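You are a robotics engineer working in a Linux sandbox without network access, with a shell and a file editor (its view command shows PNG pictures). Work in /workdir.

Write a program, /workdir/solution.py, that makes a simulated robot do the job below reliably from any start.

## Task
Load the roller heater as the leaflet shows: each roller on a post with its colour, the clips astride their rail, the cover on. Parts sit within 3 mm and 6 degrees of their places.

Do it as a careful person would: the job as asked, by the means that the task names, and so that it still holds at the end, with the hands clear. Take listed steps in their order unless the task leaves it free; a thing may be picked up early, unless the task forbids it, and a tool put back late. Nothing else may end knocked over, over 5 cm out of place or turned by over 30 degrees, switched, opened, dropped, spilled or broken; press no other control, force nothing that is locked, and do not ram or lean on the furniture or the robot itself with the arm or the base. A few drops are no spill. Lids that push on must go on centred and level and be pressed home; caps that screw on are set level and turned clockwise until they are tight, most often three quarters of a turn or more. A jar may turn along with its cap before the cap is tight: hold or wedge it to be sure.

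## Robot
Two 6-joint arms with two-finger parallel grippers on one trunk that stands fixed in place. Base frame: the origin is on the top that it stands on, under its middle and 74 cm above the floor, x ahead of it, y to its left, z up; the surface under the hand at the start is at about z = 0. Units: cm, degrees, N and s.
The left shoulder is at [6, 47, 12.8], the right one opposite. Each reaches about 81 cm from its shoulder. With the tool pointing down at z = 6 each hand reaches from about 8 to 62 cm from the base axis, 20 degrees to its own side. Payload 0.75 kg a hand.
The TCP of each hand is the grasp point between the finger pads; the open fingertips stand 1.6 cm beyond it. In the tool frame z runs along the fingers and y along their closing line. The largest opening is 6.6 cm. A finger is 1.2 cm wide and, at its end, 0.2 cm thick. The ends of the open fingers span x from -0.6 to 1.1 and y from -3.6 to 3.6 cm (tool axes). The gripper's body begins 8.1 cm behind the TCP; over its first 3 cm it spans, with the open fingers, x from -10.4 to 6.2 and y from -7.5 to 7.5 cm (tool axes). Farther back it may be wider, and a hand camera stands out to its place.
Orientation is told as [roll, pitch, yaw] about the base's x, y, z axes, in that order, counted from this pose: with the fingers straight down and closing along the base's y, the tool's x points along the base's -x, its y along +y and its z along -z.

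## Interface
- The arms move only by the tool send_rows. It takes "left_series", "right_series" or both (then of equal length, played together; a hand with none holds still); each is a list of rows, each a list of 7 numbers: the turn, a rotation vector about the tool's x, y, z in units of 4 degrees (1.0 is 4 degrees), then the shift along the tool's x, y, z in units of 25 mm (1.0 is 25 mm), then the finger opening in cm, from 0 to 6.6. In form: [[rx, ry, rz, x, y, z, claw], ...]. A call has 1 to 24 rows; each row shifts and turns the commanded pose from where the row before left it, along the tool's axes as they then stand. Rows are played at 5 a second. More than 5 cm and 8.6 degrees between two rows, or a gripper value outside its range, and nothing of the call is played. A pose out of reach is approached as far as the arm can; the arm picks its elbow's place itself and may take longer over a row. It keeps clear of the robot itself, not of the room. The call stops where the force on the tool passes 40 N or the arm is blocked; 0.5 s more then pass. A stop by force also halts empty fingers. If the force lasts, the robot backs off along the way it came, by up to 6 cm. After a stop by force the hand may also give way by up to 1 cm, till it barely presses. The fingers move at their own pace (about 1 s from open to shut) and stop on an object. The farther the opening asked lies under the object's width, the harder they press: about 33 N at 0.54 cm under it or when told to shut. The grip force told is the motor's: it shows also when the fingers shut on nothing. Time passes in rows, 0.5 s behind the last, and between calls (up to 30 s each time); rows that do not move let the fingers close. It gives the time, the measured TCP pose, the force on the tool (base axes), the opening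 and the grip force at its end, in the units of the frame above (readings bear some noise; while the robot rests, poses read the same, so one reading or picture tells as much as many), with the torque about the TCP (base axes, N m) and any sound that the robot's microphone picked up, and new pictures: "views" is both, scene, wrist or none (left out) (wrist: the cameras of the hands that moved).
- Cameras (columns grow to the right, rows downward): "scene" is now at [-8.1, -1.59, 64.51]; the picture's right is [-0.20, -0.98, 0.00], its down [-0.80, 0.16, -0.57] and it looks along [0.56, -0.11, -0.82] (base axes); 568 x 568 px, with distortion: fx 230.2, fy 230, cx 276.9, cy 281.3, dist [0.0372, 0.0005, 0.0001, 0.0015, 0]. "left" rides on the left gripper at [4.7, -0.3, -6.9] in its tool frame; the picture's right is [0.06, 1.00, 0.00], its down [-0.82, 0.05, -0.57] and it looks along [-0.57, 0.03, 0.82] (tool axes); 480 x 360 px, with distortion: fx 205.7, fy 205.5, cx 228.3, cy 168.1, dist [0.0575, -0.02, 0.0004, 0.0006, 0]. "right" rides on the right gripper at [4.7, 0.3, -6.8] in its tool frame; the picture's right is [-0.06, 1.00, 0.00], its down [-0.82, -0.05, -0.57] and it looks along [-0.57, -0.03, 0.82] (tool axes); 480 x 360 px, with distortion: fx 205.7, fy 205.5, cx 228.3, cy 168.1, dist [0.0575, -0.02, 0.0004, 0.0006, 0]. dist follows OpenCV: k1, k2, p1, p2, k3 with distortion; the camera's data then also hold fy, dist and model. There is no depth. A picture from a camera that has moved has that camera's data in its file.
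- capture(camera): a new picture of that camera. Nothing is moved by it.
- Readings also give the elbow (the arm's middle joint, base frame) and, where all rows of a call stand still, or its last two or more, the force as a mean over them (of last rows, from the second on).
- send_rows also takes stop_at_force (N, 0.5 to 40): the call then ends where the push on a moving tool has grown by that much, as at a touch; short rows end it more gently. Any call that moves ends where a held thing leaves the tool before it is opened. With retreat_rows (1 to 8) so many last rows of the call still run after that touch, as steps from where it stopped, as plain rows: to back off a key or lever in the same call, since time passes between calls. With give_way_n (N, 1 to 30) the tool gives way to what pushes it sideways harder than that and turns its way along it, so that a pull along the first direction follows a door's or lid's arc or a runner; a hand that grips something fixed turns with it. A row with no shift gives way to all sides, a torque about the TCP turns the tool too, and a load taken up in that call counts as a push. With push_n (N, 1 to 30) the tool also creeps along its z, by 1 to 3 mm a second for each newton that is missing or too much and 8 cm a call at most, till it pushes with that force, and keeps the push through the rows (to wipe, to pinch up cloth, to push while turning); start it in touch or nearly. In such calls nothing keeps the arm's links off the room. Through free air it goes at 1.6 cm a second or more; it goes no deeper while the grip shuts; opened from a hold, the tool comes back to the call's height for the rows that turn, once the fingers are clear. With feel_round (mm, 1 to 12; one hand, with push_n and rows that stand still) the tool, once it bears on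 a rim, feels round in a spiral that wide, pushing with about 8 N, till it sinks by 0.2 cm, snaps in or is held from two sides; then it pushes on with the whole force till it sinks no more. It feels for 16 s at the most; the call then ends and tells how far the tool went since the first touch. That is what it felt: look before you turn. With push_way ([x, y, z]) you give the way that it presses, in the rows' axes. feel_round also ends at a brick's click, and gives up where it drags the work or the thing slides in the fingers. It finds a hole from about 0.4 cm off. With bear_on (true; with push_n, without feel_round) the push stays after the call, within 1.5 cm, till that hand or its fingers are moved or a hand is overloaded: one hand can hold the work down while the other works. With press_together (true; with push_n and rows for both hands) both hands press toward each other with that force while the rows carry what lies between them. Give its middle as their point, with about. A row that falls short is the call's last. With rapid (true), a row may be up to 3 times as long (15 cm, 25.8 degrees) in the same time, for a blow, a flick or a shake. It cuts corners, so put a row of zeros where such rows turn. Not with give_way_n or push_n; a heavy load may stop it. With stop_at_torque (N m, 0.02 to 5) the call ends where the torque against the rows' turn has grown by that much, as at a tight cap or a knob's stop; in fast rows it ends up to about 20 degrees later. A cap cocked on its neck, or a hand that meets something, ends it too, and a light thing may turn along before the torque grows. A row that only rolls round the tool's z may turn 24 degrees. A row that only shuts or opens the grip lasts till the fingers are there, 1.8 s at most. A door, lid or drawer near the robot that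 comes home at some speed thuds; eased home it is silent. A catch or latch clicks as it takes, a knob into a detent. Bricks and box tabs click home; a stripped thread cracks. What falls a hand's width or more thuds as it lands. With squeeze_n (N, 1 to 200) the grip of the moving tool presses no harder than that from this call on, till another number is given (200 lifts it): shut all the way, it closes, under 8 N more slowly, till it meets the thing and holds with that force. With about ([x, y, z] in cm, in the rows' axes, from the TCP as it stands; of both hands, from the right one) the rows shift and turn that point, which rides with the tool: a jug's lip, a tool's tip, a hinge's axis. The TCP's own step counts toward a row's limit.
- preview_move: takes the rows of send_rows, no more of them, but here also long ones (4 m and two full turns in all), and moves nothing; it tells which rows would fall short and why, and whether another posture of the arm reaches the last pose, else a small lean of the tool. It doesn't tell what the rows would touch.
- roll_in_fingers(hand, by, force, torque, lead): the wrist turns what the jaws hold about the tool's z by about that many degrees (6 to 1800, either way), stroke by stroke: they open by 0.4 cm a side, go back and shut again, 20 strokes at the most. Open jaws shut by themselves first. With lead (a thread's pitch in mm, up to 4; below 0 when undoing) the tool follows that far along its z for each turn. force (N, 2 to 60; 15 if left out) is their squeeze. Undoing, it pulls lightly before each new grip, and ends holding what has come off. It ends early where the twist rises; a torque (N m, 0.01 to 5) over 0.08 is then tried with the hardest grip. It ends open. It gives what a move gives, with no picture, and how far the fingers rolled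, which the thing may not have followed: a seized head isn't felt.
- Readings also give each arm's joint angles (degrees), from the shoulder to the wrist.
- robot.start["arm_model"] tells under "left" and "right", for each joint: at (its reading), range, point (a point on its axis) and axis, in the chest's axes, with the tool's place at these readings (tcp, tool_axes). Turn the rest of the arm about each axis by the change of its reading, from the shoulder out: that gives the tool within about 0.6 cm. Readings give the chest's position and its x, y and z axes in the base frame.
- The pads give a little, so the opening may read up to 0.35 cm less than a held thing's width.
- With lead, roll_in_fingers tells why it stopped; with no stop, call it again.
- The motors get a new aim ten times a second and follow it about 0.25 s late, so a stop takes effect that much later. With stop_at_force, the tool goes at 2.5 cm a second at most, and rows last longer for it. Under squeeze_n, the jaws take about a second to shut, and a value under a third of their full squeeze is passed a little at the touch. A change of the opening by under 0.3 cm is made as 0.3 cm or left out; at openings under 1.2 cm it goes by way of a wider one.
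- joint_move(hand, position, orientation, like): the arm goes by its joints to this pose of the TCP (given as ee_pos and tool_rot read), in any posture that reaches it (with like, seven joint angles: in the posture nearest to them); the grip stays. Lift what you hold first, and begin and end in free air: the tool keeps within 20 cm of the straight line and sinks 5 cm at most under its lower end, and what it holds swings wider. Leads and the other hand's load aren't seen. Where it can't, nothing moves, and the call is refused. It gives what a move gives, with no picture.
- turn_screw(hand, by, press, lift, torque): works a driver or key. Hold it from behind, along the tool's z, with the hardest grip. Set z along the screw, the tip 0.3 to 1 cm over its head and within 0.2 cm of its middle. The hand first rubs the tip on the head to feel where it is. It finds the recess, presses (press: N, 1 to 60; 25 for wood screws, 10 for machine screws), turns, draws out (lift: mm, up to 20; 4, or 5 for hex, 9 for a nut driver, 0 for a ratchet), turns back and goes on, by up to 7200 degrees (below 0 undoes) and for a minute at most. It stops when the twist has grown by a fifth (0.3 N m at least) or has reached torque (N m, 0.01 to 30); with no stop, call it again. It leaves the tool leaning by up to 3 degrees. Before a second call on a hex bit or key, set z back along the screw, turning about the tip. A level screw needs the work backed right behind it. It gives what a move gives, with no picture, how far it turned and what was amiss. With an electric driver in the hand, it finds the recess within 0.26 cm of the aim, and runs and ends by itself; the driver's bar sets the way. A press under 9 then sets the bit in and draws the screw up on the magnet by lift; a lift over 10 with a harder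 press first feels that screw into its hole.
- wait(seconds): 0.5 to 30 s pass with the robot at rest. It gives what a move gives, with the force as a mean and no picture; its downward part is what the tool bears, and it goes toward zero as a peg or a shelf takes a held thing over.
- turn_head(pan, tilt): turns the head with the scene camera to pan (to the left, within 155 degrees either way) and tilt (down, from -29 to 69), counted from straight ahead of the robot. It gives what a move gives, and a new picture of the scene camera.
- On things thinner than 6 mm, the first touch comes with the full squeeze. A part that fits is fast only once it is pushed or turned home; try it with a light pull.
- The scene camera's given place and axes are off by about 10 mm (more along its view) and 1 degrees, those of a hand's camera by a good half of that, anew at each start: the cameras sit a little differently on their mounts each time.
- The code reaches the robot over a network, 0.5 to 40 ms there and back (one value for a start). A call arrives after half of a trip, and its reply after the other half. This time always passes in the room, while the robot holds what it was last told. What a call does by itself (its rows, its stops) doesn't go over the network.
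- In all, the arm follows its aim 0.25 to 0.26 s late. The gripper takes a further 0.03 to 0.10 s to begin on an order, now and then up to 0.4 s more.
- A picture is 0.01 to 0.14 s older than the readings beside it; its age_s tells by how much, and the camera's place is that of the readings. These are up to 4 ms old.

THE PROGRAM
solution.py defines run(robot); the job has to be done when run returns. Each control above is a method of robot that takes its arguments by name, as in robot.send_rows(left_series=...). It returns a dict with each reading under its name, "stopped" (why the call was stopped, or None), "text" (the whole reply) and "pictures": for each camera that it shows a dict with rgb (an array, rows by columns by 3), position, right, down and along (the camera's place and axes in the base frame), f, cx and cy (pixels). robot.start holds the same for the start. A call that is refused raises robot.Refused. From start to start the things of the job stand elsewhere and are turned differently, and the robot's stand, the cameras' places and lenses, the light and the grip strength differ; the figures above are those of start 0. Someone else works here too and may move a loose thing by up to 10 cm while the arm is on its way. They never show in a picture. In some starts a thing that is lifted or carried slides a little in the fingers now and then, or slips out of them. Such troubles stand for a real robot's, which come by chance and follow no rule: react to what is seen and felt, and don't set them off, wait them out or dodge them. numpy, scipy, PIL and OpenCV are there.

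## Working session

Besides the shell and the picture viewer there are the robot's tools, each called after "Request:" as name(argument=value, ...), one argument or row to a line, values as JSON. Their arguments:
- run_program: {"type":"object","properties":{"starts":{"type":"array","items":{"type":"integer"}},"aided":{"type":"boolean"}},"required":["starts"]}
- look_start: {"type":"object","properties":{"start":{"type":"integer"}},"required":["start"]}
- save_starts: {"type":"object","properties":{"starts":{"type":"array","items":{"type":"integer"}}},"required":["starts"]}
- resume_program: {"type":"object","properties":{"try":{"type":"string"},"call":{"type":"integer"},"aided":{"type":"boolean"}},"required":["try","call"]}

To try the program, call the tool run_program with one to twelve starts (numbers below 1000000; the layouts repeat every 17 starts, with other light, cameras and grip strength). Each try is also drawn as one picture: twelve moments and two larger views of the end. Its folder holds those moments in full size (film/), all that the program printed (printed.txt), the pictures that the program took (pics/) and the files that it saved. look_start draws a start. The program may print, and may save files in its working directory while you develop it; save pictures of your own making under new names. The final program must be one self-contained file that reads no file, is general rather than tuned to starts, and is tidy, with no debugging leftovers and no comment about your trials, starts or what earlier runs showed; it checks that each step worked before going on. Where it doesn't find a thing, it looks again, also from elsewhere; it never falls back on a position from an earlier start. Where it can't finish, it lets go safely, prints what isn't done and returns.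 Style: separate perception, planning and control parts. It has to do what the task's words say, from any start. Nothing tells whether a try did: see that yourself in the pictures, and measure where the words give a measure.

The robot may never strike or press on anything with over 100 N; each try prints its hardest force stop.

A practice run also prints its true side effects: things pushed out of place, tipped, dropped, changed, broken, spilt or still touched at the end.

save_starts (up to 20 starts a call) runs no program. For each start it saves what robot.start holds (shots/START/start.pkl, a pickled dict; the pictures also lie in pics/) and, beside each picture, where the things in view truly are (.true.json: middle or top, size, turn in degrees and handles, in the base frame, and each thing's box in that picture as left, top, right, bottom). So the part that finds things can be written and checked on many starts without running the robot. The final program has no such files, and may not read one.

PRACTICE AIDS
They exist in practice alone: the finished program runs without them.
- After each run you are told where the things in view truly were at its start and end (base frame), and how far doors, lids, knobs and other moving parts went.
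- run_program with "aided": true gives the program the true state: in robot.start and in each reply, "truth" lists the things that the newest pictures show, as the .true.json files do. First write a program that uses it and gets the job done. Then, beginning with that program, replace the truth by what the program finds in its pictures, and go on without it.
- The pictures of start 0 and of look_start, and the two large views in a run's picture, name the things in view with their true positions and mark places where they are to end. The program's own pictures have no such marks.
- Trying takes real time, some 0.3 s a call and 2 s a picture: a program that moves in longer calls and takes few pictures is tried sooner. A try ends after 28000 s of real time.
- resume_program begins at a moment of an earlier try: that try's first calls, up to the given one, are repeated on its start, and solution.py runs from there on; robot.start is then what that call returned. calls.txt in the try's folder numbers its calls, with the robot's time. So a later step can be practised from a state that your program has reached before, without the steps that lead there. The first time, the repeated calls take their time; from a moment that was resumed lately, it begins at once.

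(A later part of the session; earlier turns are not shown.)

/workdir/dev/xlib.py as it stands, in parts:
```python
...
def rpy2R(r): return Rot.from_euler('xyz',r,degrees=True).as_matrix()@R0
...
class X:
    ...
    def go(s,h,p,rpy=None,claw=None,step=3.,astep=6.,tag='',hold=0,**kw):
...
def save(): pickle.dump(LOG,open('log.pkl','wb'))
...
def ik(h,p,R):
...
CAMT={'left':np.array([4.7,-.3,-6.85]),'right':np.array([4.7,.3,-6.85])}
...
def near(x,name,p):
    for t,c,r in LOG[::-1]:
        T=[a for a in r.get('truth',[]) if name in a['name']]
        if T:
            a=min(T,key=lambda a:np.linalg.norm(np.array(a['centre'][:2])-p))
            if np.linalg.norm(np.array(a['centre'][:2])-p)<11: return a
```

View /workdir/tmp/a.png

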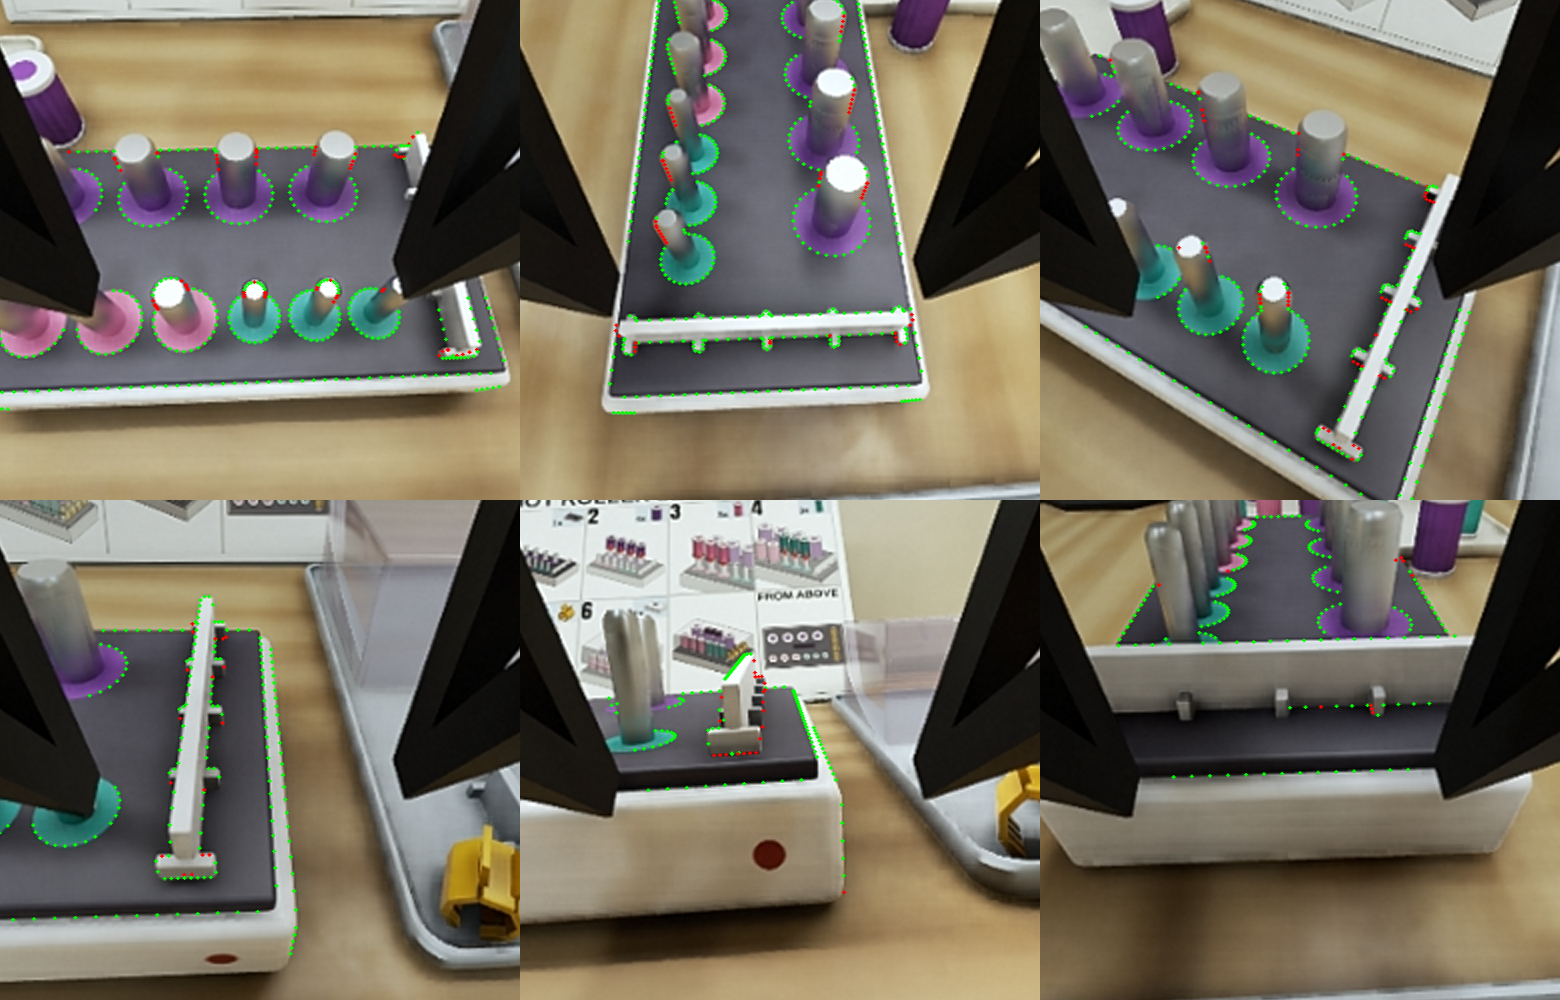

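```bash
cd /workdir; cat dev/xlib.py > solution.py; cat >> solution.py <<'E'
def run(robot):
    x=X(robot); rng=np.random.default_rng(int(robot.start['left_ee_pos'][0]*100))
    for h,o,s in(('right','left',-1),('left','right',1)):
        x.go(o,[18,-s*35,28],[0,0,0],tag='park')
        n=0
        while n<16:
            a=near(x,'heater',np.array(near(x,'heater',np.array([27,-5]))['centre'][:2]) if near(x,'heater',np.array([27,-5])) else np.array([25,-12])) or [t for t in robot.start['truth'] if 'heater' in t['name']][0]
            c=np.array(a['centre']); yaw=rng.uniform(-180,180); pitch=rng.choice([0,0,rng.uniform(-20,35)])
            R=rpy2R([0,-pitch,yaw]); d=R@np.array([-.35,0,.94]); 
            p=c+np.r_[rng.uniform(-5,5,2),0]-d*rng.uniform(16,26)-R@CAMT[h]
            q=ik(h,p,R); q0=ik(h,*x.cmd[h])
            if q is None or not(28<q[2]<170) or q[4]>120 or abs(q[5])>160 or p[2]<14 or p[0]<14 or abs(q[3])>80 or abs(q[5]-q0[5])>150: continue
            n+=1
            x.go(h,p,R,hold=1,tag='H',views='wrist',step=4,astep=8)
        x.go(h,[28,s*20,20],x.cmd[h][1],tag='mid')
        x.go(h,[28,s*20,20],[0,0,-s*40],tag='mid')
    save()
E
```

```text
(no output)
```

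Request:
run_program(
  starts=[0,2,4,7,9,13],
  aided=true,
)

```text
start 0: the program ran to its end; ended at 89 s after 38 calls; force stops 0; side effects: none; picture: runs/006_start0/film.png
truly, at the start (base frame, cm): roller heater middle [23.9, -9.5, 4.8], turned 87.0 degrees; large roller middle [48.6, 26.2, 3.7], turned 151.0 degrees; large roller middle [38.9, 1.2, 3.1], turned -33.0 degrees; large roller middle [32.8, 19.0, 3.7], turned -90.0 degrees; large roller middle [26.3, 26.5, 3.7], turned -90.0 degrees; medium roller middle [47.5, 16.0, 3.7], turned 78.0 degrees; medium roller middle [35.8, 27.0, 3.7], turned -90.0 degrees; medium roller middle [28.5, 11.0, 3.7], turned 177.0 degrees; small roller middle [39.6, 22.2, 3.7], turned -90.0 degrees; small roller middle [26.9, 21.9, 3.7], turned -180.0 degrees; small roller middle [28.1, 17.5, 3.7], turned -15.0 degrees; roller clip middle [29.8, -33.5, 2.5], turned -94.0 degrees; roller clip middle [30.5, -39.8, 2.5], turned 21.0 degrees; roller clip middle [26.8, -45.5, 2.5], turned -90.0 degrees; roller clip middle [26.8, -51.5, 2.5], turned -90.0 degrees; clear roller cover middle [43.4, -42.5, 5.7], turned -90.0 degrees
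truly, at the end (base frame, cm): roller heater middle [23.9, -9.5, 4.8], turned 87.0 degrees; large roller middle [48.6, 26.2, 3.7], turned 151.0 degrees; large roller middle [38.9, 1.2, 3.1], turned -33.0 degrees; large roller middle [32.8, 19.0, 3.7], turned -90.0 degrees; large roller middle [26.3, 26.5, 3.7], turned -90.0 degrees; medium roller middle [47.5, 16.0, 3.7], turned 78.0 degrees; medium roller middle [35.8, 27.0, 3.7], turned -90.0 degrees; medium roller middle [28.5, 11.0, 3.7], turned 177.0 degrees; small roller middle [39.6, 22.2, 3.7], turned -90.0 degrees; small roller middle [26.9, 21.9, 3.7], turned -180.0 degrees; small roller middle [28.1, 17.5, 3.7], turned -15.0 degrees; roller clip middle [29.8, -33.5, 2.5], turned -94.0 degrees; roller clip middle [30.5, -39.8, 2.5], turned 21.0 degrees; roller clip middle [26.8, -45.5, 2.5], turned -90.0 degrees; roller clip middle [26.8, -51.5, 2.5], turned -90.0 degrees; clear roller cover middle [43.4, -42.5, 5.7], turned -90.0 degrees
[2.1, -5.3, 6.1] w 6.6 0.0 q [71.1, 47.8, 0.0, 29.7, -0.3, 101.9, -98.1]
H left t 63.3 cmd [20.39 -1.11 15.05] [  0.  -32.8 -89.6] err [ 0.29 -0.   -0.99] [ 1.   0.2 -0.5] F [7.2, -15.3, 0.5] w 6.6 0.1 q [68.6, 12.0, 0.0, 97.2, 17.0, 42.2, -31.3]
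H left t 65.5 cmd [24.41 -5.18 14.74] [  -0.   -19.9 -140.2] err [-0.13  0.2   0.41] [-0.3  0.1  0. ] F [-11.6, 21.2, -6.5] w 6.6 0.2 q [63.7, 37.7, 0.0, 50.4, 19.4, 87.0, -76.6]
H left t 66.8 cmd [24.76 -3.31 15.7 ] [   0.    0. -128.] err [0.13 0.   0.27] [-0.4 -0.2 -0.4] F [-9.3, 24.8, -8.9] w 6.6 0.1 q [69.4, 40.1, 0.0, 42.2, -0.1, 97.4, -59.0]
H left t 67.9 cmd [20.92 -3.52 18.03] [   0.     0.  -117.4] err [ 0.26 -0.07 -1.88] [ 2.   0.2 -0.4] F [1.4, -3.4, -4.2] w 6.6 0.0 q [73.5, 39.8, 0.0, 42.3, -0.4, 99.8, -44.4]
H left t 70.3 cmd [18.89 -6.02 15.32] [  0.    0.  -54.6] err [0.26 0.16 0.32] [ 0.1 -0.4 -0.3] F [-3.4, 15.2, -4.3] w 6.6 0.1 q [76.2, 43.3, 0.0, 37.0, -0.4, 99.7, 21.2]
H left t 72.6 cmd [25.43 -4.15 18.06] [   0.   -15.1 -116.2] err [-0.02 -0.14 -1.81] [ 2.   0.6 -0.1] F [2.4, -5.2, -3.4] w 6.6 0.1 q [65.1, 35.2, 0.0, 51.4, 11.4, 86.0, -51.0]
H left t 74.9 cmd [23.18 -1.82 19.24] [  0.    0.  -54.2] err [0.1  0.14 0.22] [-0.1 -0.2 -0.3] F [-8.3, 23.3, -9.6] w 6.6 0.1 q [70.5, 35.1, 0.0, 44.3, -0.1, 100.5, 15.9]
H left t 76.5 cmd [28.02 -4.26 14.27] [  0.   -0.1 -83.2] err [-0.05  0.05  0.27] [-0.2 -0.1  0.1] F [-11.7, 26.6, -7.7] w 6.6 0.1 q [66.8, 47.8, 0.0, 30.7, 0.0, 101.2, -16.4]
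H left t 77.8 cmd [25.14 -3.82 15.93] [   0.     0.  -100.4] err [ 0.26 -0.17 -1.7 ] [1.5 0.5 0. ] F [10.7, -25.8, 4.7] w 6.6 0.1 q [69.2, 45.1, 0.0, 36.4, -0.1, 100.2, -31.2]
H left t 79.5 cmd [19.84 -1.14 16.03] [  0.  -18.7 -69.8] err [ 0.21 -0.14 -1.12] [ 1.3  0.4 -0.1] F [5.7, -16.5, 1.9] w 6.6 0.1 q [74.3, 17.9, 0.0, 82.8, -1.6, 62.1, 4.9]
H left t 82.1 cmd [35.6   2.09 19.13] [   0.   -21.8 -134.6] err [-0.13 -0.05  0.1 ] [-0.2 -0.2 -0.2] F [-17.1, 18.2, -9.0] w 6.6 0.1 q [48.9, 37.6, 0.0, 43.0, 21.8, 96.9, -82.9]
H left t 85.6 cmd [19.28 -4.71 18.49] [  0.    0.  -31.1] err [0.18 0.25 0.35] [-0.  -0.4 -0.3] F [-6.5, 26.7, -10.5] w 6.6 0.1 q [75.5, 40.4, 0.0, 36.1, -0.4, 103.4, 44.0]
mid left t 87.9 cmd [28. 20. 20.] [  0.    0.  -31.1] err [ 0.1  -0.39 -0.29] [ 0.4  0.7 -0. ] F [7.9, -10.7, 4.5] w 6.6 0.0 q [51.0, -0.6, 0.0, 96.7, 0.2, 84.7, 19.8]
mid left t 88.9 cmd [28. 20. 20.] [  0.   0. -40.] err [ 0.17 -0.23 -0.38] [0.3 0.7 0.2] F [6.2, -8.0, 2.4] w 6.6 0.1 q [50.7, -0.8, 0.0, 97.1, 0.3, 84.4, 10.8]

start 2: the program ran to its end; ended at 95 s after 38 calls; force stops 0; side effects: none; picture: runs/006_start2/film.png
truly, at the start (base frame, cm): roller heater middle [23.7, -7.7, 4.8], turned -155.0 degrees; large roller middle [43.0, 20.6, 3.7], turned 174.0 degrees; large roller middle [33.0, 15.5, 3.7], turned -94.0 degrees; large roller middle [25.3, 23.3, 3.7], turned 107.0 degrees; large roller middle [21.3, 31.5, 3.7], turned -90.0 degrees; medium roller middle [41.7, 26.0, 3.7], turned 83.0 degrees; medium roller middle [30.8, 32.0, 3.7], turned -90.0 degrees; medium roller middle [33.1, 8.5, 3.1], turned 4.0 degrees; small roller middle [42.1, 15.8, 3.7], turned -90.0 degrees; small roller middle [31.6, 25.2, 3.7], turned -169.0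 degrees; small roller middle [25.1, 8.9, 3.1], turned 72.0 degrees; roller clip middle [26.7, -31.6, 2.5], turned -125.0 degrees; roller clip middle [25.1, -25.4, 2.5], turned 135.0 degrees; roller clip middle [21.8, -40.5, 2.5], turned -90.0 degrees; roller clip middle [21.8, -46.5, 2.5], turned -90.0 degrees; clear roller cover middle [38.4, -37.5, 5.7], turned -90.0 degrees
truly, at the end (base frame, cm): roller heater middle [23.7, -7.7, 4.8], turned -155.0 degrees; large roller middle [43.0, 20.6, 3.7], turned 174.0 degrees; large roller middle [33.0, 15.5, 3.7], turned -94.0 degrees; large roller middle [25.3, 23.3, 3.7], turned 107.0 degrees; large roller middle [21.3, 31.5, 3.7], turned -90.0 degrees; medium roller middle [41.7, 26.0, 3.7], turned 83.0 degrees; medium roller middle [30.8, 32.0, 3.7], turned -90.0 degrees; medium roller middle [33.1, 8.5, 3.1], turned 4.0 degrees; small roller middle [42.1, 15.8, 3.7], turned -90.0 degrees; small roller middle [31.6, 25.2, 3.7], turned -169.0 degrees; small roller middle [25.1, 8.9, 3.1], turned 72.0 degrees; roller clip middle [26.7, -31.6, 2.5], turned -125.0 degrees; roller clip middle [25.1, -25.4, 2.5], turned 135.0 degrees; roller clip middle [21.8, -40.5, 2.5], turned -90.0 degrees; roller clip middle [21.8, -46.5, 2.5], turned -90.0 degrees; clear roller cover middle [38.4, -37.5, 5.7], turned -90.0 degrees
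 -0.5  0.5] F [0.7, -0.6, 4.8] w 6.59 0.0 q [74.9, 42.2, 0.0, 39.8, -0.5, 97.4, -46.1]
H left t 65.6 cmd [15.15 -5.06 14.52] [ -0.  -29.8  10. ] err [-0.01  0.13  0.41] [-0.1 -0.3 -0.1] F [1.7, 20.9, -3.7] w 6.59 0.0 q [90.8, 39.2, 0.0, 50.9, -29.6, 95.0, 99.4]
H left t 68.7 cmd [23.62 -2.73 14.57] [  0.    0.  -76.8] err [-0.02  0.09  0.46] [-0.5 -0.6  0.2] F [-4.7, 14.4, -3.3] w 6.59 0.2 q [70.7, 36.1, 0.0, 51.2, -0.5, 92.1, -5.9]
H left t 72.4 cmd [17.78 -6.34 14.53] [ 0.   0.  38.7] err [0.21 0.01 0.48] [-0.4 -0.6 -0.1] F [-4.6, 22.2, -6.0] w 6.59 0.1 q [77.5, 42.8, 0.0, 39.1, -0.5, 97.5, 115.9]
H left t 74.8 cmd [17.93 -2.32 20.  ] [  0.    0.  -15.5] err [-0.03 -0.31 -1.49] [ 1.5 -0.2  0.3] F [1.4, -9.1, -1.9] w 6.59 0.0 q [76.7, 34.3, 0.0, 47.6, -0.5, 99.5, 61.4]
H left t 77.5 cmd [24.63 -1.79 20.52] [  0.  -10.2 -87.9] err [ 0.01 -0.16 -1.44] [1.7 0.2 0.3] F [5.5, -13.5, 2.1] w 6.59 0.1 q [68.0, 29.0, 0.0, 55.9, 2.9, 87.2, -19.4]
H left t 78.8 cmd [22.19  0.1  20.38] [  0.    0.  -72.6] err [ 0.03 -0.    0.34] [-0.4 -0.7  0. ] F [-4.5, 14.5, -7.7] w 6.59 0.0 q [71.1, 29.0, 0.0, 52.2, -0.5, 98.2, -1.6]
H left t 82.0 cmd [21.19 -6.11 15.41] [   0.     0.  -162.3] err [0.08 0.11 0.47] [-0.2 -0.6  0.6] F [-4.7, 17.6, -4.4] w 6.59 0.0 q [74.1, 46.2, 0.0, 31.1, -0.5, 102.4, -87.8]
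H left t 85.3 cmd [15.38  2.04 15.67] [  0.  -25.4 -64.1] err [ 0.09 -0.02 -0.77] [ 1.2 -0.2  0.2] F [2.3, -12.6, 0.3] w 6.59 0.1 q [81.5, 6.7, 0.0, 100.4, -10.1, 50.1, 22.2]
H left t 87.0 cmd [17.77 -4.84 19.45] [  0.    0.  -34.8] err [-0.02  0.11  0.53] [-0.2 -0.8 -0.2] F [-5.5, 22.9, -8.9] w 6.59 0.0 q [77.5, 40.7, 0.0, 33.2, -0.7, 105.7, 42.2]
H left t 88.3 cmd [22.55 -3.33 14.66] [  0.   0. -52.] err [-0.17  0.23 -1.53] [1.5 0.  0.2] F [7.0, -22.5, 2.9] w 6.59 0.0 q [72.1, 38.2, 0.0, 51.0, -0.4, 92.3, 20.2]
H left t 89.9 cmd [23.69 -0.58 19.06] [  0.    1.7 -77.7] err [-0.15 -0.12 -1.65] [1.8 0.3 0.3] F [-0.7, -1.0, -5.8] w 6.59 0.1 q [70.0, 35.5, 0.0, 47.7, -0.5, 100.4, -7.4]
H left t 91.9 cmd [16.05 -0.82 21.73] [  0.    0.  -34.9] err [ 0.27 -0.4  -1.12] [ 1.3 -0.2  0. ] F [4.2, -18.3, 4.1] w 6.59 0.1 q [78.1, 30.0, 0.0, 50.9, -0.4, 100.4, 43.1]
mid left t 94.2 cmd [28. 20. 20.] [  0.    0.  -34.9] err [-0.08 -0.33 -0.45] [0.5 0.4 0. ] F [7.3, -10.6, 3.1] w 6.59 0.1 q [51.3, -1.0, 0.0, 97.4, 0.0, 84.2, 16.3]
mid left t 95.0 cmd [28. 20. 20.] [  0.   0. -40.] err [ 0.06 -0.18 -0.44] [0.5 0.4 0.3] F [7.4, -10.1, 3.0] w 6.59 0.1 q [51.0, -1.0, 0.0, 97.5, 0.0, 84.2, 11.2]

start 4: the program ran to its end; ended at 80 s after 38 calls; force stops 0; side effects: none; picture: runs/006_start4/film.png
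truly, at the start (base frame, cm): roller heater middle [26.2, -2.2, 4.8], turned -8.0 degrees; large roller middle [46.3, 37.0, 3.7], turned -90.0 degrees; large roller middle [38.7, 23.3, 3.7], turned -136.0 degrees; large roller middle [32.6, 26.3, 3.7], turned 5.0 degrees; large roller middle [26.3, 36.5, 3.7], turned -90.0 degrees; medium roller middle [46.9, 31.8, 3.7], turned 138.0 degrees; medium roller middle [35.8, 37.0, 3.7], turned -90.0 degrees; medium roller middle [26.3, 21.0, 3.7], turned -90.0 degrees; small roller middle [49.6, 20.1, 3.7], turned -39.0 degrees; small roller middle [40.9, 35.7, 3.7], turned 107.0 degrees; small roller middle [27.4, 28.9, 3.7], turned 151.0 degrees; roller clip middle [37.8, -16.8, 1.9], turned 109.0 degrees; roller clip middle [30.0, -25.6, 2.5], turned -95.0 degrees; roller clip middle [25.8, -38.2, 2.5], turned -92.0 degrees; roller clip middle [25.7, -44.2, 2.5], turned -92.0 degrees; clear roller cover middle [42.5, -35.7, 5.7], turned -92.0 degrees
truly, at the end (base frame, cm): roller heater middle [26.2, -2.2, 4.8], turned -8.0 degrees; large roller middle [46.3, 37.0, 3.7], turned -90.0 degrees; large roller middle [38.7, 23.3, 3.7], turned -136.0 degrees; large roller middle [32.6, 26.3, 3.7], turned 5.0 degrees; large roller middle [26.3, 36.5, 3.7], turned -90.0 degrees; medium roller middle [35.8, 37.0, 3.7], turned -90.0 degrees; medium roller middle [26.3, 21.0, 3.7], turned -90.0 degrees; small roller middle [49.6, 20.1, 3.7], turned -39.0 degrees; small roller middle [40.9, 35.7, 3.7], turned 107.0 degrees; small roller middle [27.4, 28.9, 3.7], turned 151.0 degrees; roller clip middle [37.8, -16.8, 1.9], turned 109.0 degrees; roller clip middle [30.0, -25.6, 2.5], turned -95.0 degrees; roller clip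 middle [25.8, -38.2, 2.5], turned -92.0 degrees; roller clip middle [25.7, -44.2, 2.5], turned -92.0 degrees; clear roller cover middle [42.5, -35.7, 5.7], turned -92.0 degrees; cream roller tray middle [36.3, 29.0, 0.7], turned -90.0 degrees
 6.59 0.1 q [76.5, 15.1, 0.0, 85.2, -11.6, 66.1, 38.1]
H left t 52.7 cmd [29.58 -2.33 18.  ] [ -0.   -3.5 -80. ] err [-0.14 -0.03  0.14] [ 0.3 -0.3  0.3] F [-12.3, 23.8, -9.3] w 6.59 0.0 q [64.4, 41.4, 0.0, 35.7, 0.5, 99.8, -15.3]
H left t 54.2 cmd [20.34 -0.89 20.25] [ -0.   -3.2 -52.8] err [ 0.22 -0.25 -1.27] [ 1.8 -0.  -0.2] F [7.4, -22.0, 6.3] w 6.59 0.0 q [73.8, 29.6, 0.0, 54.6, -1.6, 94.5, 20.6]
H left t 56.3 cmd [23.77  2.93 15.26] [   0.    -2.4 -104.3] err [ 0.04 -0.19 -1.15] [ 1.4 -0.   0. ] F [6.1, -18.3, 3.4] w 6.59 0.0 q [67.7, 24.1, 0.0, 73.0, 0.9, 82.2, -36.7]
H left t 59.5 cmd [26.4  -2.96 16.88] [  0.    0.  166.4] err [0.09 0.07 0.1 ] [ 0.  -0.3  0.4] F [-9.3, 24.3, -9.7] w 6.59 0.0 q [67.8, 41.8, 0.0, 37.2, -0.3, 100.9, -125.5]
H left t 61.2 cmd [29.49  3.26 20.62] [   0.     0.  -160.6] err [-0.05 -0.3  -1.33] [ 1.4  0.4 -0.3] F [10.8, -20.7, 6.9] w 6.59 0.0 q [62.1, 31.3, 0.0, 51.2, -0.3, 99.0, -98.9]
H left t 65.1 cmd [17.8   4.7  20.69] [  0.  -8. -34.] err [ 0.14 -0.36 -0.9 ] [ 1.1  0.  -0. ] F [4.4, -14.0, 3.3] w 6.59 0.0 q [76.9, 13.1, 0.0, 78.9, -5.7, 83.2, 43.3]
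H left t 69.2 cmd [26.36 -1.19 21.24] [   0.     0.  -166.8] err [-0.16 -0.04  0.13] [-0.2 -0.1  0.1] F [-10.3, 23.2, -11.1] w 6.59 0.1 q [67.3, 39.3, 0.0, 33.0, -0.1, 107.4, -99.5]
H left t 70.4 cmd [30.61 -0.97 18.64] [   0.     0.  -166.6] err [-0.28  0.09  0.17] [ 0.3  0.1 -0.1] F [-12.9, 21.0, -8.9] w 6.59 0.1 q [63.1, 43.5, 0.0, 30.4, -0.1, 106.3, -103.7]
H left t 72.7 cmd [31.65  0.58 16.01] [   0.     0.  -110.4] err [ 0.05 -0.17 -1.59] [ 1.6  0.8 -0.2] F [12.3, -24.7, 6.4] w 6.59 0.1 q [61.2, 40.2, 0.0, 45.0, -0.1, 96.6, -49.5]
H left t 74.0 cmd [25.31  4.59 19.96] [  0.    0.  -99.9] err [ 0.17 -0.34 -1.16] [1.5 0.4 0. ] F [8.6, -17.3, 4.9] w 6.59 0.1 q [65.6, 23.7, 0.0, 64.6, -0.3, 93.2, -34.4]
H left t 76.0 cmd [21.01 -1.95 14.65] [  0.    0.  -53.5] err [0.13 0.26 0.15] [ 0.4 -0.1  0.1] F [-4.9, 19.2, -4.3] w 6.59 0.0 q [72.8, 32.4, 0.0, 57.9, -0.2, 90.1, 19.4]
H left t 77.3 cmd [20.21 -0.29 17.99] [  0.    0.  -29.8] err [ 0.29 -0.33 -1.3 ] [ 1.4  0.1 -0.1] F [6.6, -20.8, 3.8] w 6.59 0.0 q [73.2, 30.3, 0.0, 57.9, -0.2, 93.1, 43.2]
mid left t 79.4 cmd [28. 20. 20.] [  0.    0.  -29.8] err [ 0.03 -0.38 -0.4 ] [ 0.7  0.5 -0.1] F [8.1, -10.5, 4.7] w 6.59 0.0 q [51.2, -0.6, 0.0, 96.9, 0.0, 84.6, 21.3]
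mid left t 80.3 cmd [28. 20. 20.] [  0.   0. -40.] err [ 0.04 -0.2  -0.47] [0.4 0.5 0.2] F [2.4, -5.7, -1.5] w 6.59 0.1 q [50.9, -1.0, 0.0, 97.5, 0.2, 84.2, 11.1]

start 7: the program ran to its end; ended at 103 s after 38 calls; force stops 0; side effects: none; picture: runs/006_start7/film.png
truly, at the start (base frame, cm): roller heater middle [27.7, 0.2, 4.8], turned -84.0 degrees; large roller middle [48.0, 21.5, 3.7], turned -150.0 degrees; large roller middle [35.0, 27.0, 3.7], turned 174.0 degrees; large roller middle [28.7, 29.4, 3.7], turned -159.0 degrees; large roller middle [26.3, 36.5, 3.7], turned -90.0 degrees; medium roller middle [47.4, 29.0, 3.7], turned -157.0 degrees; medium roller middle [35.8, 37.0, 3.7], turned -90.0 degrees; medium roller middle [26.3, 21.0, 3.7], turned -90.0 degrees; small roller middle [41.5, 35.3, 3.7], turned -111.0 degrees; small roller middle [47.2, 37.6, 3.7], turned -49.0 degrees; small roller middle [35.1, 20.5, 3.7], turned 86.0 degrees; roller clip middle [23.7, -21.7, 2.5], turned 87.0 degrees; roller clip middle [29.9, -29.6, 2.5], turned 167.0 degrees; roller clip middle [26.8, -35.5, 2.5], turned -90.0 degrees; roller clip middle [26.8, -41.5, 2.5], turned -90.0 degrees; clear roller cover middle [43.4, -32.5, 5.7], turned -90.0 degrees
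truly, at the end (base frame, cm): roller heater middle [27.7, 0.2, 4.8], turned -84.0 degrees; large roller middle [48.0, 21.5, 3.7], turned -150.0 degrees; large roller middle [35.0, 27.0, 3.7], turned 174.0 degrees; large roller middle [28.7, 29.4, 3.7], turned -159.0 degrees; large roller middle [26.3, 36.5, 3.7], turned -90.0 degrees; medium roller middle [47.4, 29.0, 3.7], turned -157.0 degrees; medium roller middle [35.8, 37.0, 3.7], turned -90.0 degrees; medium roller middle [26.3, 21.0, 3.7], turned -90.0 degrees; small roller middle [41.5, 35.3, 3.7], turned -111.0 degrees; small roller middle [47.2, 37.6, 3.7], turned -49.0 degrees; small roller middle [35.1, 20.5, 3.7], turned 86.0 degrees; roller clip middle [23.7, -21.7, 2.5], turned 87.0 degrees; roller clip middle [29.9, -29.6, 2.5], turned 167.0 degrees; roller clip middle [26.8, -35.5, 2.5], turned -90.0 degrees; roller clip middle [26.8, -41.5, 2.5], turned -90.0 degrees; clear roller cover middle [43.4, -32.5, 5.7], turned -90.0 degrees
] [ 0.5  0.1 -0.3] F [-7.7, 15.8, -4.1] w 6.6 0.1 q [63.1, 27.0, 0.0, 66.8, -0.1, 86.8, 39.1]
H left t 65.9 cmd [27.16  4.62 14.62] [   0.     0.  -173.5] err [ 0.14  0.09 -1.33] [1.9 0.7 0.3] F [5.5, -9.9, -1.5] w 6.6 0.0 q [63.3, 25.6, 0.0, 72.0, -0.3, 84.4, -109.9]
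H left t 70.2 cmd [29.38 -1.2  16.88] [  0.   -6.4 -35.7] err [-0.05  0.32  0.03] [ 0.4 -0.2 -0.1] F [-8.1, 18.8, -6.7] w 6.6 0.1 q [65.3, 33.5, 0.0, 52.3, -3.5, 89.1, 29.4]
H left t 72.6 cmd [24.43 -1.5  15.12] [  0.    0.  -99.3] err [0.14 0.19 0.3 ] [ 0.  -0.5  0.3] F [-0.3, 4.7, 1.0] w 6.6 0.1 q [69.2, 34.1, 0.0, 53.8, -0.6, 92.0, -29.9]
H left t 75.9 cmd [29.19  3.25 18.75] [0.  0.  1.4] err [-0.01 -0.14 -1.6 ] [ 2.   0.6 -0.5] F [9.2, -17.6, 2.8] w 6.6 0.1 q [62.3, 30.6, 0.0, 56.5, -0.3, 95.0, 63.2]
H left t 79.4 cmd [29.54 -1.   17.54] [   0.     0.  -102.6] err [0.04 0.37 0.07] [ 0.6 -0.2  0.4] F [-9.5, 19.7, -6.6] w 6.6 0.2 q [63.8, 39.9, 0.0, 39.4, -0.4, 101.2, -38.5]
H left t 82.1 cmd [25.39  1.87 19.87] [  0.  -15.2 -27.8] err [ 0.12 -0.01 -1.42] [ 1.9  0.3 -0. ] F [5.2, -13.0, 1.7] w 6.6 0.1 q [70.9, 20.0, 0.0, 72.1, -10.8, 78.7, 44.1]
H left t 84.1 cmd [24.19  1.09 21.75] [  0.    0.  -65.3] err [-0.16  0.23  0.02] [ 0.4 -0.4 -0.1] F [-8.0, 19.3, -10.0] w 6.6 0.1 q [68.7, 28.9, 0.0, 50.5, -0.5, 100.9, 3.1]
H left t 87.0 cmd [25.86  0.64 15.13] [ 0.   0.  14.9] err [-0.15  0.14  0.43] [ 0.2 -0.4 -0. ] F [1.7, -4.4, 5.2] w 6.6 0.1 q [67.1, 30.3, 0.0, 60.1, -0.4, 89.6, 81.9]
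H left t 90.5 cmd [25.26  5.76 17.27] [  0.   -2.9 -89.7] err [-0.03 -0.05 -1.27] [1.9 0.3 0.2] F [7.4, -16.2, 3.3] w 6.6 0.0 q [64.7, 19.1, 0.0, 77.0, 0.7, 83.1, -24.9]
H left t 94.2 cmd [24.27  2.32 19.43] [  0.   19.8 158.2] err [ 0.16  0.05 -1.41] [1.8 0.4 0.6] F [4.6, -16.5, 2.5] w 6.6 0.1 q [74.0, 17.3, 0.0, 77.9, -16.3, 75.0, -124.5]
H left t 96.5 cmd [35.14  5.05 21.59] [   0.     0.  -156.6] err [-0.11  0.19  0.17] [ 0.4 -0.1 -0.3] F [-6.4, 8.8, -3.1] w 6.6 0.1 q [55.3, 34.6, 0.0, 40.7, -0.4, 104.9, -101.7]
H left t 100.4 cmd [27.25  3.12 21.01] [  0.    0.  -34.7] err [ 0.18 -0.01 -1.48] [ 1.9  0.6 -0.3] F [11.2, -20.3, 6.0] w 6.6 0.1 q [64.1, 29.0, 0.0, 54.6, -0.2, 98.4, 29.0]
mid left t 102.1 cmd [28. 20. 20.] [  0.    0.  -34.7] err [ 0.05 -0.09 -0.56] [1.1 0.6 0.1] F [8.7, -9.9, 4.5] w 6.6 0.1 q [51.0, -0.8, 0.0, 97.4, -0.2, 84.6, 16.4]
mid left t 102.8 cmd [28. 20. 20.] [  0.   0. -40.] err [ 0.01  0.05 -0.62] [1.  0.6 0.2] F [7.4, -9.9, 3.6] w 6.6 0.1 q [50.9, -1.0, 0.0, 97.8, -0.2, 84.4, 11.1]

start 9: the program ran to its end; ended at 83 s after 38 calls; force stops 0; side effects: none; picture: runs/006_start9/film.png
truly, at the start (base frame, cm): roller heater middle [24.3, -14.8, 4.8], turned 9.0 degrees; large roller middle [47.7, 24.8, 3.7], turned -102.0 degrees; large roller middle [27.3, 4.0, 3.1], turned 96.0 degrees; large roller middle [27.8, 19.7, 3.7], turned -7.0 degrees; large roller middle [28.1, 28.4, 3.7], turned -102.0 degrees; medium roller middle [46.0, 16.4, 3.7], turned -102.0 degrees; medium roller middle [37.5, 26.9, 3.7], turned -102.0 degrees; medium roller middle [31.5, -1.5, 3.1], turned 16.0 degrees; small roller middle [43.7, 10.1, 3.7], turned -129.0 degrees; small roller middle [42.6, 21.7, 3.7], turned -98.0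 degrees; small roller middle [40.0, 0.6, 3.1], turned -27.0 degrees; roller clip middle [24.1, -31.8, 2.5], turned -125.0 degrees; roller clip middle [32.0, -37.5, 2.5], turned -153.0 degrees; roller clip middle [19.2, -54.2, 1.9], turned -88.0 degrees; roller clip middle [24.9, -41.9, 2.5], turned -11.0 degrees; clear roller cover middle [43.4, -42.5, 5.7], turned -90.0 degrees
truly, at the end (base frame, cm): roller heater middle [24.3, -14.8, 4.8], turned 9.0 degrees; large roller middle [47.7, 24.8, 3.7], turned -102.0 degrees; large roller middle [27.3, 4.0, 3.1], turned 96.0 degrees; large roller middle [27.8, 19.7, 3.7], turned -7.0 degrees; large roller middle [28.1, 28.4, 3.7], turned -102.0 degrees; medium roller middle [46.0, 16.4, 3.7], turned -102.0 degrees; medium roller middle [37.5, 26.9, 3.7], turned -102.0 degrees; medium roller middle [31.5, -1.5, 3.1], turned 16.0 degrees; small roller middle [43.7, 10.1, 3.7], turned -129.0 degrees; small roller middle [42.6, 21.7, 3.7], turned -98.0 degrees; small roller middle [40.0, 0.6, 3.1], turned -27.0 degrees; roller clip middle [24.1, -31.8, 2.5], turned -125.0 degrees; roller clip middle [32.0, -37.5, 2.5], turned -153.0 degrees; roller clip middle [19.2, -54.2, 1.9], turned -88.0 degrees; roller clip middle [24.9, -41.9, 2.5], turned -11.0 degrees; clear roller cover middle [43.4, -42.5, 5.7], turned -90.0 degrees
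[-1.1, 21.2, -4.7] w 6.6 0.1 q [84.8, 35.6, 0.0, 56.2, -16.5, 66.8, 38.0]
H left t 52.5 cmd [27.93 -4.91 15.49] [ -0.  -28.  -79.4] err [-0.05 -0.05 -1.44] [1.5 0.2 0.1] F [5.9, -15.1, 0.0] w 6.6 0.1 q [65.0, 25.3, 0.0, 75.1, 7.7, 54.1, -17.5]
H left t 54.3 cmd [ 19.02 -11.32  14.71] [  0.  -13.4 -44.7] err [0.2  0.22 0.34] [-0.1 -0.7 -0.1] F [-4.4, 26.6, -7.2] w 6.6 0.0 q [79.9, 47.9, 0.0, 30.6, -8.2, 90.3, 34.2]
H left t 57.4 cmd [36.23 -2.31 15.98] [   0.   -33.1 -131.1] err [-0.03  0.07  0.41] [-0.  -0.3  0.3] F [-18.2, 18.6, -6.4] w 6.6 0.0 q [47.7, 45.5, 0.0, 37.6, 32.6, 91.8, -80.6]
H left t 60.1 cmd [19.93 -9.59 14.67] [ -0.  -25.8 -55.6] err [0.12 0.37 0.28] [-0.1 -0.5  0. ] F [-3.2, 18.3, -3.5] w 6.6 0.1 q [79.6, 29.6, 0.0, 66.2, -12.3, 60.8, 27.8]
H left t 61.5 cmd [18.06 -7.97 16.4 ] [  0.  -31.7 -39.1] err [ 0.18 -0.24 -1.59] [ 1.6 -0.3  0.1] F [2.3, -19.9, -0.4] w 6.6 0.0 q [85.3, 28.5, 0.0, 69.9, -25.7, 62.6, 54.0]
H left t 63.0 cmd [ 17.67 -10.12  14.22] [  0.  -30.8 -65.7] err [ 0.08  0.02 -0.89] [ 1.  -0.6  0.3] F [0.4, -12.7, 1.9] w 6.6 0.0 q [81.4, 27.8, 0.0, 73.6, -11.5, 50.3, 20.9]
H left t 64.5 cmd [24.15 -4.63 18.59] [ -0.  -17.2 -61.4] err [-0.16 -0.01 -0.97] [ 1.  -0.2  0. ] F [-3.9, 8.2, -6.0] w 6.6 0.0 q [72.1, 27.6, 0.0, 62.0, -3.7, 74.4, 11.1]
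H left t 68.6 cmd [ 19.62 -11.03  14.98] [ 0.  17.  67.1] err [0.28 0.05 0.05] [ 0.2 -0.9 -0.3] F [3.9, -12.1, 4.9] w 6.6 0.0 q [73.2, 44.7, 0.0, 37.1, 10.0, 85.0, 140.1]
H left t 72.8 cmd [19.43 -4.67 17.68] [  0.  -19.  -63.5] err [ 0.04 -0.14 -1.41] [ 1.7 -0.2 -0. ] F [4.9, -20.5, 3.1] w 6.6 0.1 q [77.3, 24.4, 0.0, 70.1, -5.3, 68.8, 14.8]
H left t 74.3 cmd [22.23 -7.31 16.79] [  0.  -14.5 -32.5] err [-0.11  0.15  0.39] [-0.2 -0.7 -0.2] F [-5.0, 23.4, -8.2] w 6.6 0.0 q [77.2, 37.3, 0.0, 46.3, -10.7, 85.7, 44.2]
H left t 75.4 cmd [21.9  -4.34 18.59] [  0.  -16.8 -41.7] err [-0.13 -0.25 -1.57] [ 1.8 -0.3  0.1] F [4.6, -22.1, 4.7] w 6.6 0.0 q [76.8, 28.9, 0.0, 61.1, -10.5, 78.1, 36.0]
H left t 77.8 cmd [29.45 -3.41 17.31] [   0.   -27.8 -103.8] err [-0.25  0.12  0.43] [-0.4 -0.6  0. ] F [-9.8, 14.5, -4.6] w 6.6 0.1 q [58.5, 25.6, 0.0, 68.1, 20.8, 66.9, -50.5]
mid left t 79.9 cmd [28. 20. 20.] [   0.   -27.8 -103.8] err [ 0.28 -0.32 -0.35] [0.2 0.  0.1] F [8.9, -8.1, 2.0] w 6.6 0.0 q [36.8, -8.9, 0.0, 110.5, 27.1, 69.3, -74.7]
mid left t 82.9 cmd [28. 20. 20.] [  0.   0. -40.] err [-0.08  0.23  0.38] [-0.8 -0.4 -0. ] F [-5.2, 7.5, -4.8] w 6.6 0.1 q [50.6, -2.9, 0.0, 98.1, 0.2, 84.0, 10.5]

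start 13: the program ran to its end; ended at 92 s after 38 calls; force stops 0; side effects: none; picture: runs/006_start13/film.png
truly, at the start (base frame, cm): roller heater middle [32.7, 0.8, 4.8], turned 148.0 degrees; large roller middle [46.1, 33.2, 3.7], turned -39.0 degrees; large roller middle [40.3, 22.5, 3.7], turned 7.0 degrees; large roller middle [32.8, 29.0, 3.7], turned -90.0 degrees; large roller middle [26.3, 36.5, 3.7], turned -90.0 degrees; medium roller middle [49.4, 26.3, 3.7], turned 44.0 degrees; medium roller middle [35.8, 37.0, 3.7], turned -90.0 degrees; medium roller middle [24.3, 18.0, 3.7], turned -179.0 degrees; small roller middle [40.8, 40.3, 3.7], turned -95.0 degrees; small roller middle [47.0, 18.6, 3.7], turned 167.0 degrees; small roller middle [23.3, 26.2, 3.7], turned -173.0 degrees; roller clip middle [25.7, -26.4, 2.5], turned -2.0 degrees; roller clip middle [33.3, -21.5, 2.5], turned 4.0 degrees; roller clip middle [26.9, -33.9, 2.5], turned -94.0 degrees; roller clip middle [23.9, -42.9, 2.5], turned -45.0 degrees; clear roller cover middle [43.4, -32.5, 5.7], turned -90.0 degrees
truly, at the end (base frame, cm): roller heater middle [32.7, 0.8, 4.8], turned 148.0 degrees; large roller middle [46.1, 33.2, 3.7], turned -39.0 degrees; large roller middle [40.3, 22.5, 3.7], turned 7.0 degrees; large roller middle [32.8, 29.0, 3.7], turned -90.0 degrees; large roller middle [26.3, 36.5, 3.7], turned -90.0 degrees; medium roller middle [35.8, 37.0, 3.7], turned -90.0 degrees; medium roller middle [24.3, 18.0, 3.7], turned -179.0 degrees; small roller middle [40.8, 40.3, 3.7], turned -95.0 degrees; small roller middle [47.0, 18.6, 3.7], turned 167.0 degrees; small roller middle [23.3, 26.2, 3.7], turned -173.0 degrees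; roller clip middle [25.7, -26.4, 2.5], turned -2.0 degrees; roller clip middle [33.3, -21.5, 2.5], turned 4.0 degrees; roller clip middle [26.9, -33.9, 2.5], turned -94.0 degrees; roller clip middle [23.9, -42.9, 2.5], turned -45.0 degrees; clear roller cover middle [43.4, -32.5, 5.7], turned -90.0 degrees; cream roller tray middle [36.3, 29.0, 0.7], turned -90.0 degrees
0.2  0.2] F [-3.1, 4.9, -1.3] w 6.59 0.0 q [64.1, 27.2, 0.0, 53.1, -0.2, 99.5, 95.4]
H left t 57.1 cmd [25.75  0.96 21.97] [ 0.   0.  44.6] err [0.05 0.1  0.25] [-0.1 -0.5  0.1] F [-8.5, 20.4, -10.1] w 6.59 0.0 q [66.9, 31.5, 0.0, 45.1, -0.4, 103.1, 111.4]
H left t 60.1 cmd [30.84  1.68 18.18] [  0.    0.  -36.3] err [-0.21  0.02  0.74] [-0.3 -0.4 -0.1] F [-1.6, 2.0, 2.3] w 6.59 0.1 q [61.6, 34.2, 0.0, 46.9, -0.2, 98.5, 25.1]
H left t 63.2 cmd [39.23  4.59 17.86] [   0.     0.  -130.7] err [-0.11 -0.04  0.32] [ 0.  -0.1  0. ] F [-12.5, 16.3, -6.3] w 6.59 0.0 q [52.1, 42.8, 0.0, 33.0, -0.2, 104.2, -78.7]
H left t 67.1 cmd [32.34  1.09 14.9 ] [ 0.  9. -5.] err [ 0.23 -0.05 -1.61] [ 1.9  0.5 -0.1] F [16.9, -24.7, 5.4] w 6.59 0.1 q [57.5, 46.4, 0.0, 36.3, 6.8, 104.6, 53.8]
H left t 71.0 cmd [31.8   0.87 15.23] [   0.     0.  -125.5] err [ 0.17 -0.02 -1.55] [1.8 0.8 0.1] F [12.6, -23.0, 4.4] w 6.59 0.0 q [60.7, 39.5, 0.0, 47.6, -0.3, 94.8, -64.7]
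H left t 73.6 cmd [29.35  4.81 19.22] [  0.    1.9 -61.1] err [ 0.22 -0.49 -1.23] [ 1.1  0.4 -0.2] F [10.6, -18.0, 3.7] w 6.59 0.1 q [61.2, 29.3, 0.0, 57.0, -0.2, 96.7, -0.2]
H left t 75.4 cmd [31.81  5.   21.19] [  0.   10.2 -93.2] err [-0.13 -0.07  0.31] [-0.2 -0.3  0.1] F [-11.5, 20.2, -10.2] w 6.59 0.0 q [60.8, 38.7, 0.0, 34.4, -6.2, 115.0, -34.5]
H left t 77.3 cmd [29.83 -1.32 15.29] [  0.   0. -48.] err [0.08 0.01 0.5 ] [-0.2 -0.4  0. ] F [2.7, -6.5, 5.4] w 6.59 0.1 q [63.7, 40.8, 0.0, 41.3, -0.2, 97.7, 15.7]
H left t 81.6 cmd [28.22 -0.89 15.56] [ 0.   0.  88.7] err [ 0.23 -0.24 -1.66] [ 1.8  0.6 -0.2] F [10.9, -22.9, 4.1] w 6.59 0.0 q [65.1, 39.8, 0.0, 46.6, -0.2, 95.3, 153.6]
H left t 86.2 cmd [30.18  5.42 14.09] [  0.  -31.1 -54.9] err [-0.09 -0.27 -1.04] [1.3 0.3 0.3] F [5.7, -13.6, 0.6] w 6.59 0.1 q [61.7, 9.0, 0.0, 102.8, -6.4, 38.8, 10.9]
H left t 87.9 cmd [31.39  6.36 21.81] [  0.    0.  -37.5] err [-0.15 -0.14  0.2 ] [-0.1 -0.3 -0.1] F [-11.0, 15.8, -8.2] w 6.59 0.0 q [58.3, 25.3, 0.0, 55.8, -0.2, 98.6, 20.6]
H left t 89.3 cmd [27.75 -1.49 18.04] [  0.    0.  -42.4] err [0.13 0.03 0.08] [-0.1 -0.4  0.2] F [-9.5, 20.5, -8.6] w 6.59 0.1 q [65.8, 39.6, 0.0, 38.9, -0.3, 101.4, 23.5]
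mid left t 91.4 cmd [28. 20. 20.] [  0.    0.  -42.4] err [ 0.01 -0.29 -0.48] [0.8 0.4 0.2] F [8.5, -9.8, 3.6] w 6.59 0.1 q [51.2, -0.8, 0.0, 97.2, -0.1, 84.4, 9.0]
mid left t 92.4 cmd [28. 20. 20.] [  0.   0. -40.] err [-0.01 -0.2  -0.49] [ 0.7  0.5 -0.1] F [5.0, -7.4, 1.0] w 6.59 0.1 q [51.1, -0.9, 0.0, 97.5, 0.0, 84.3, 10.9]
```

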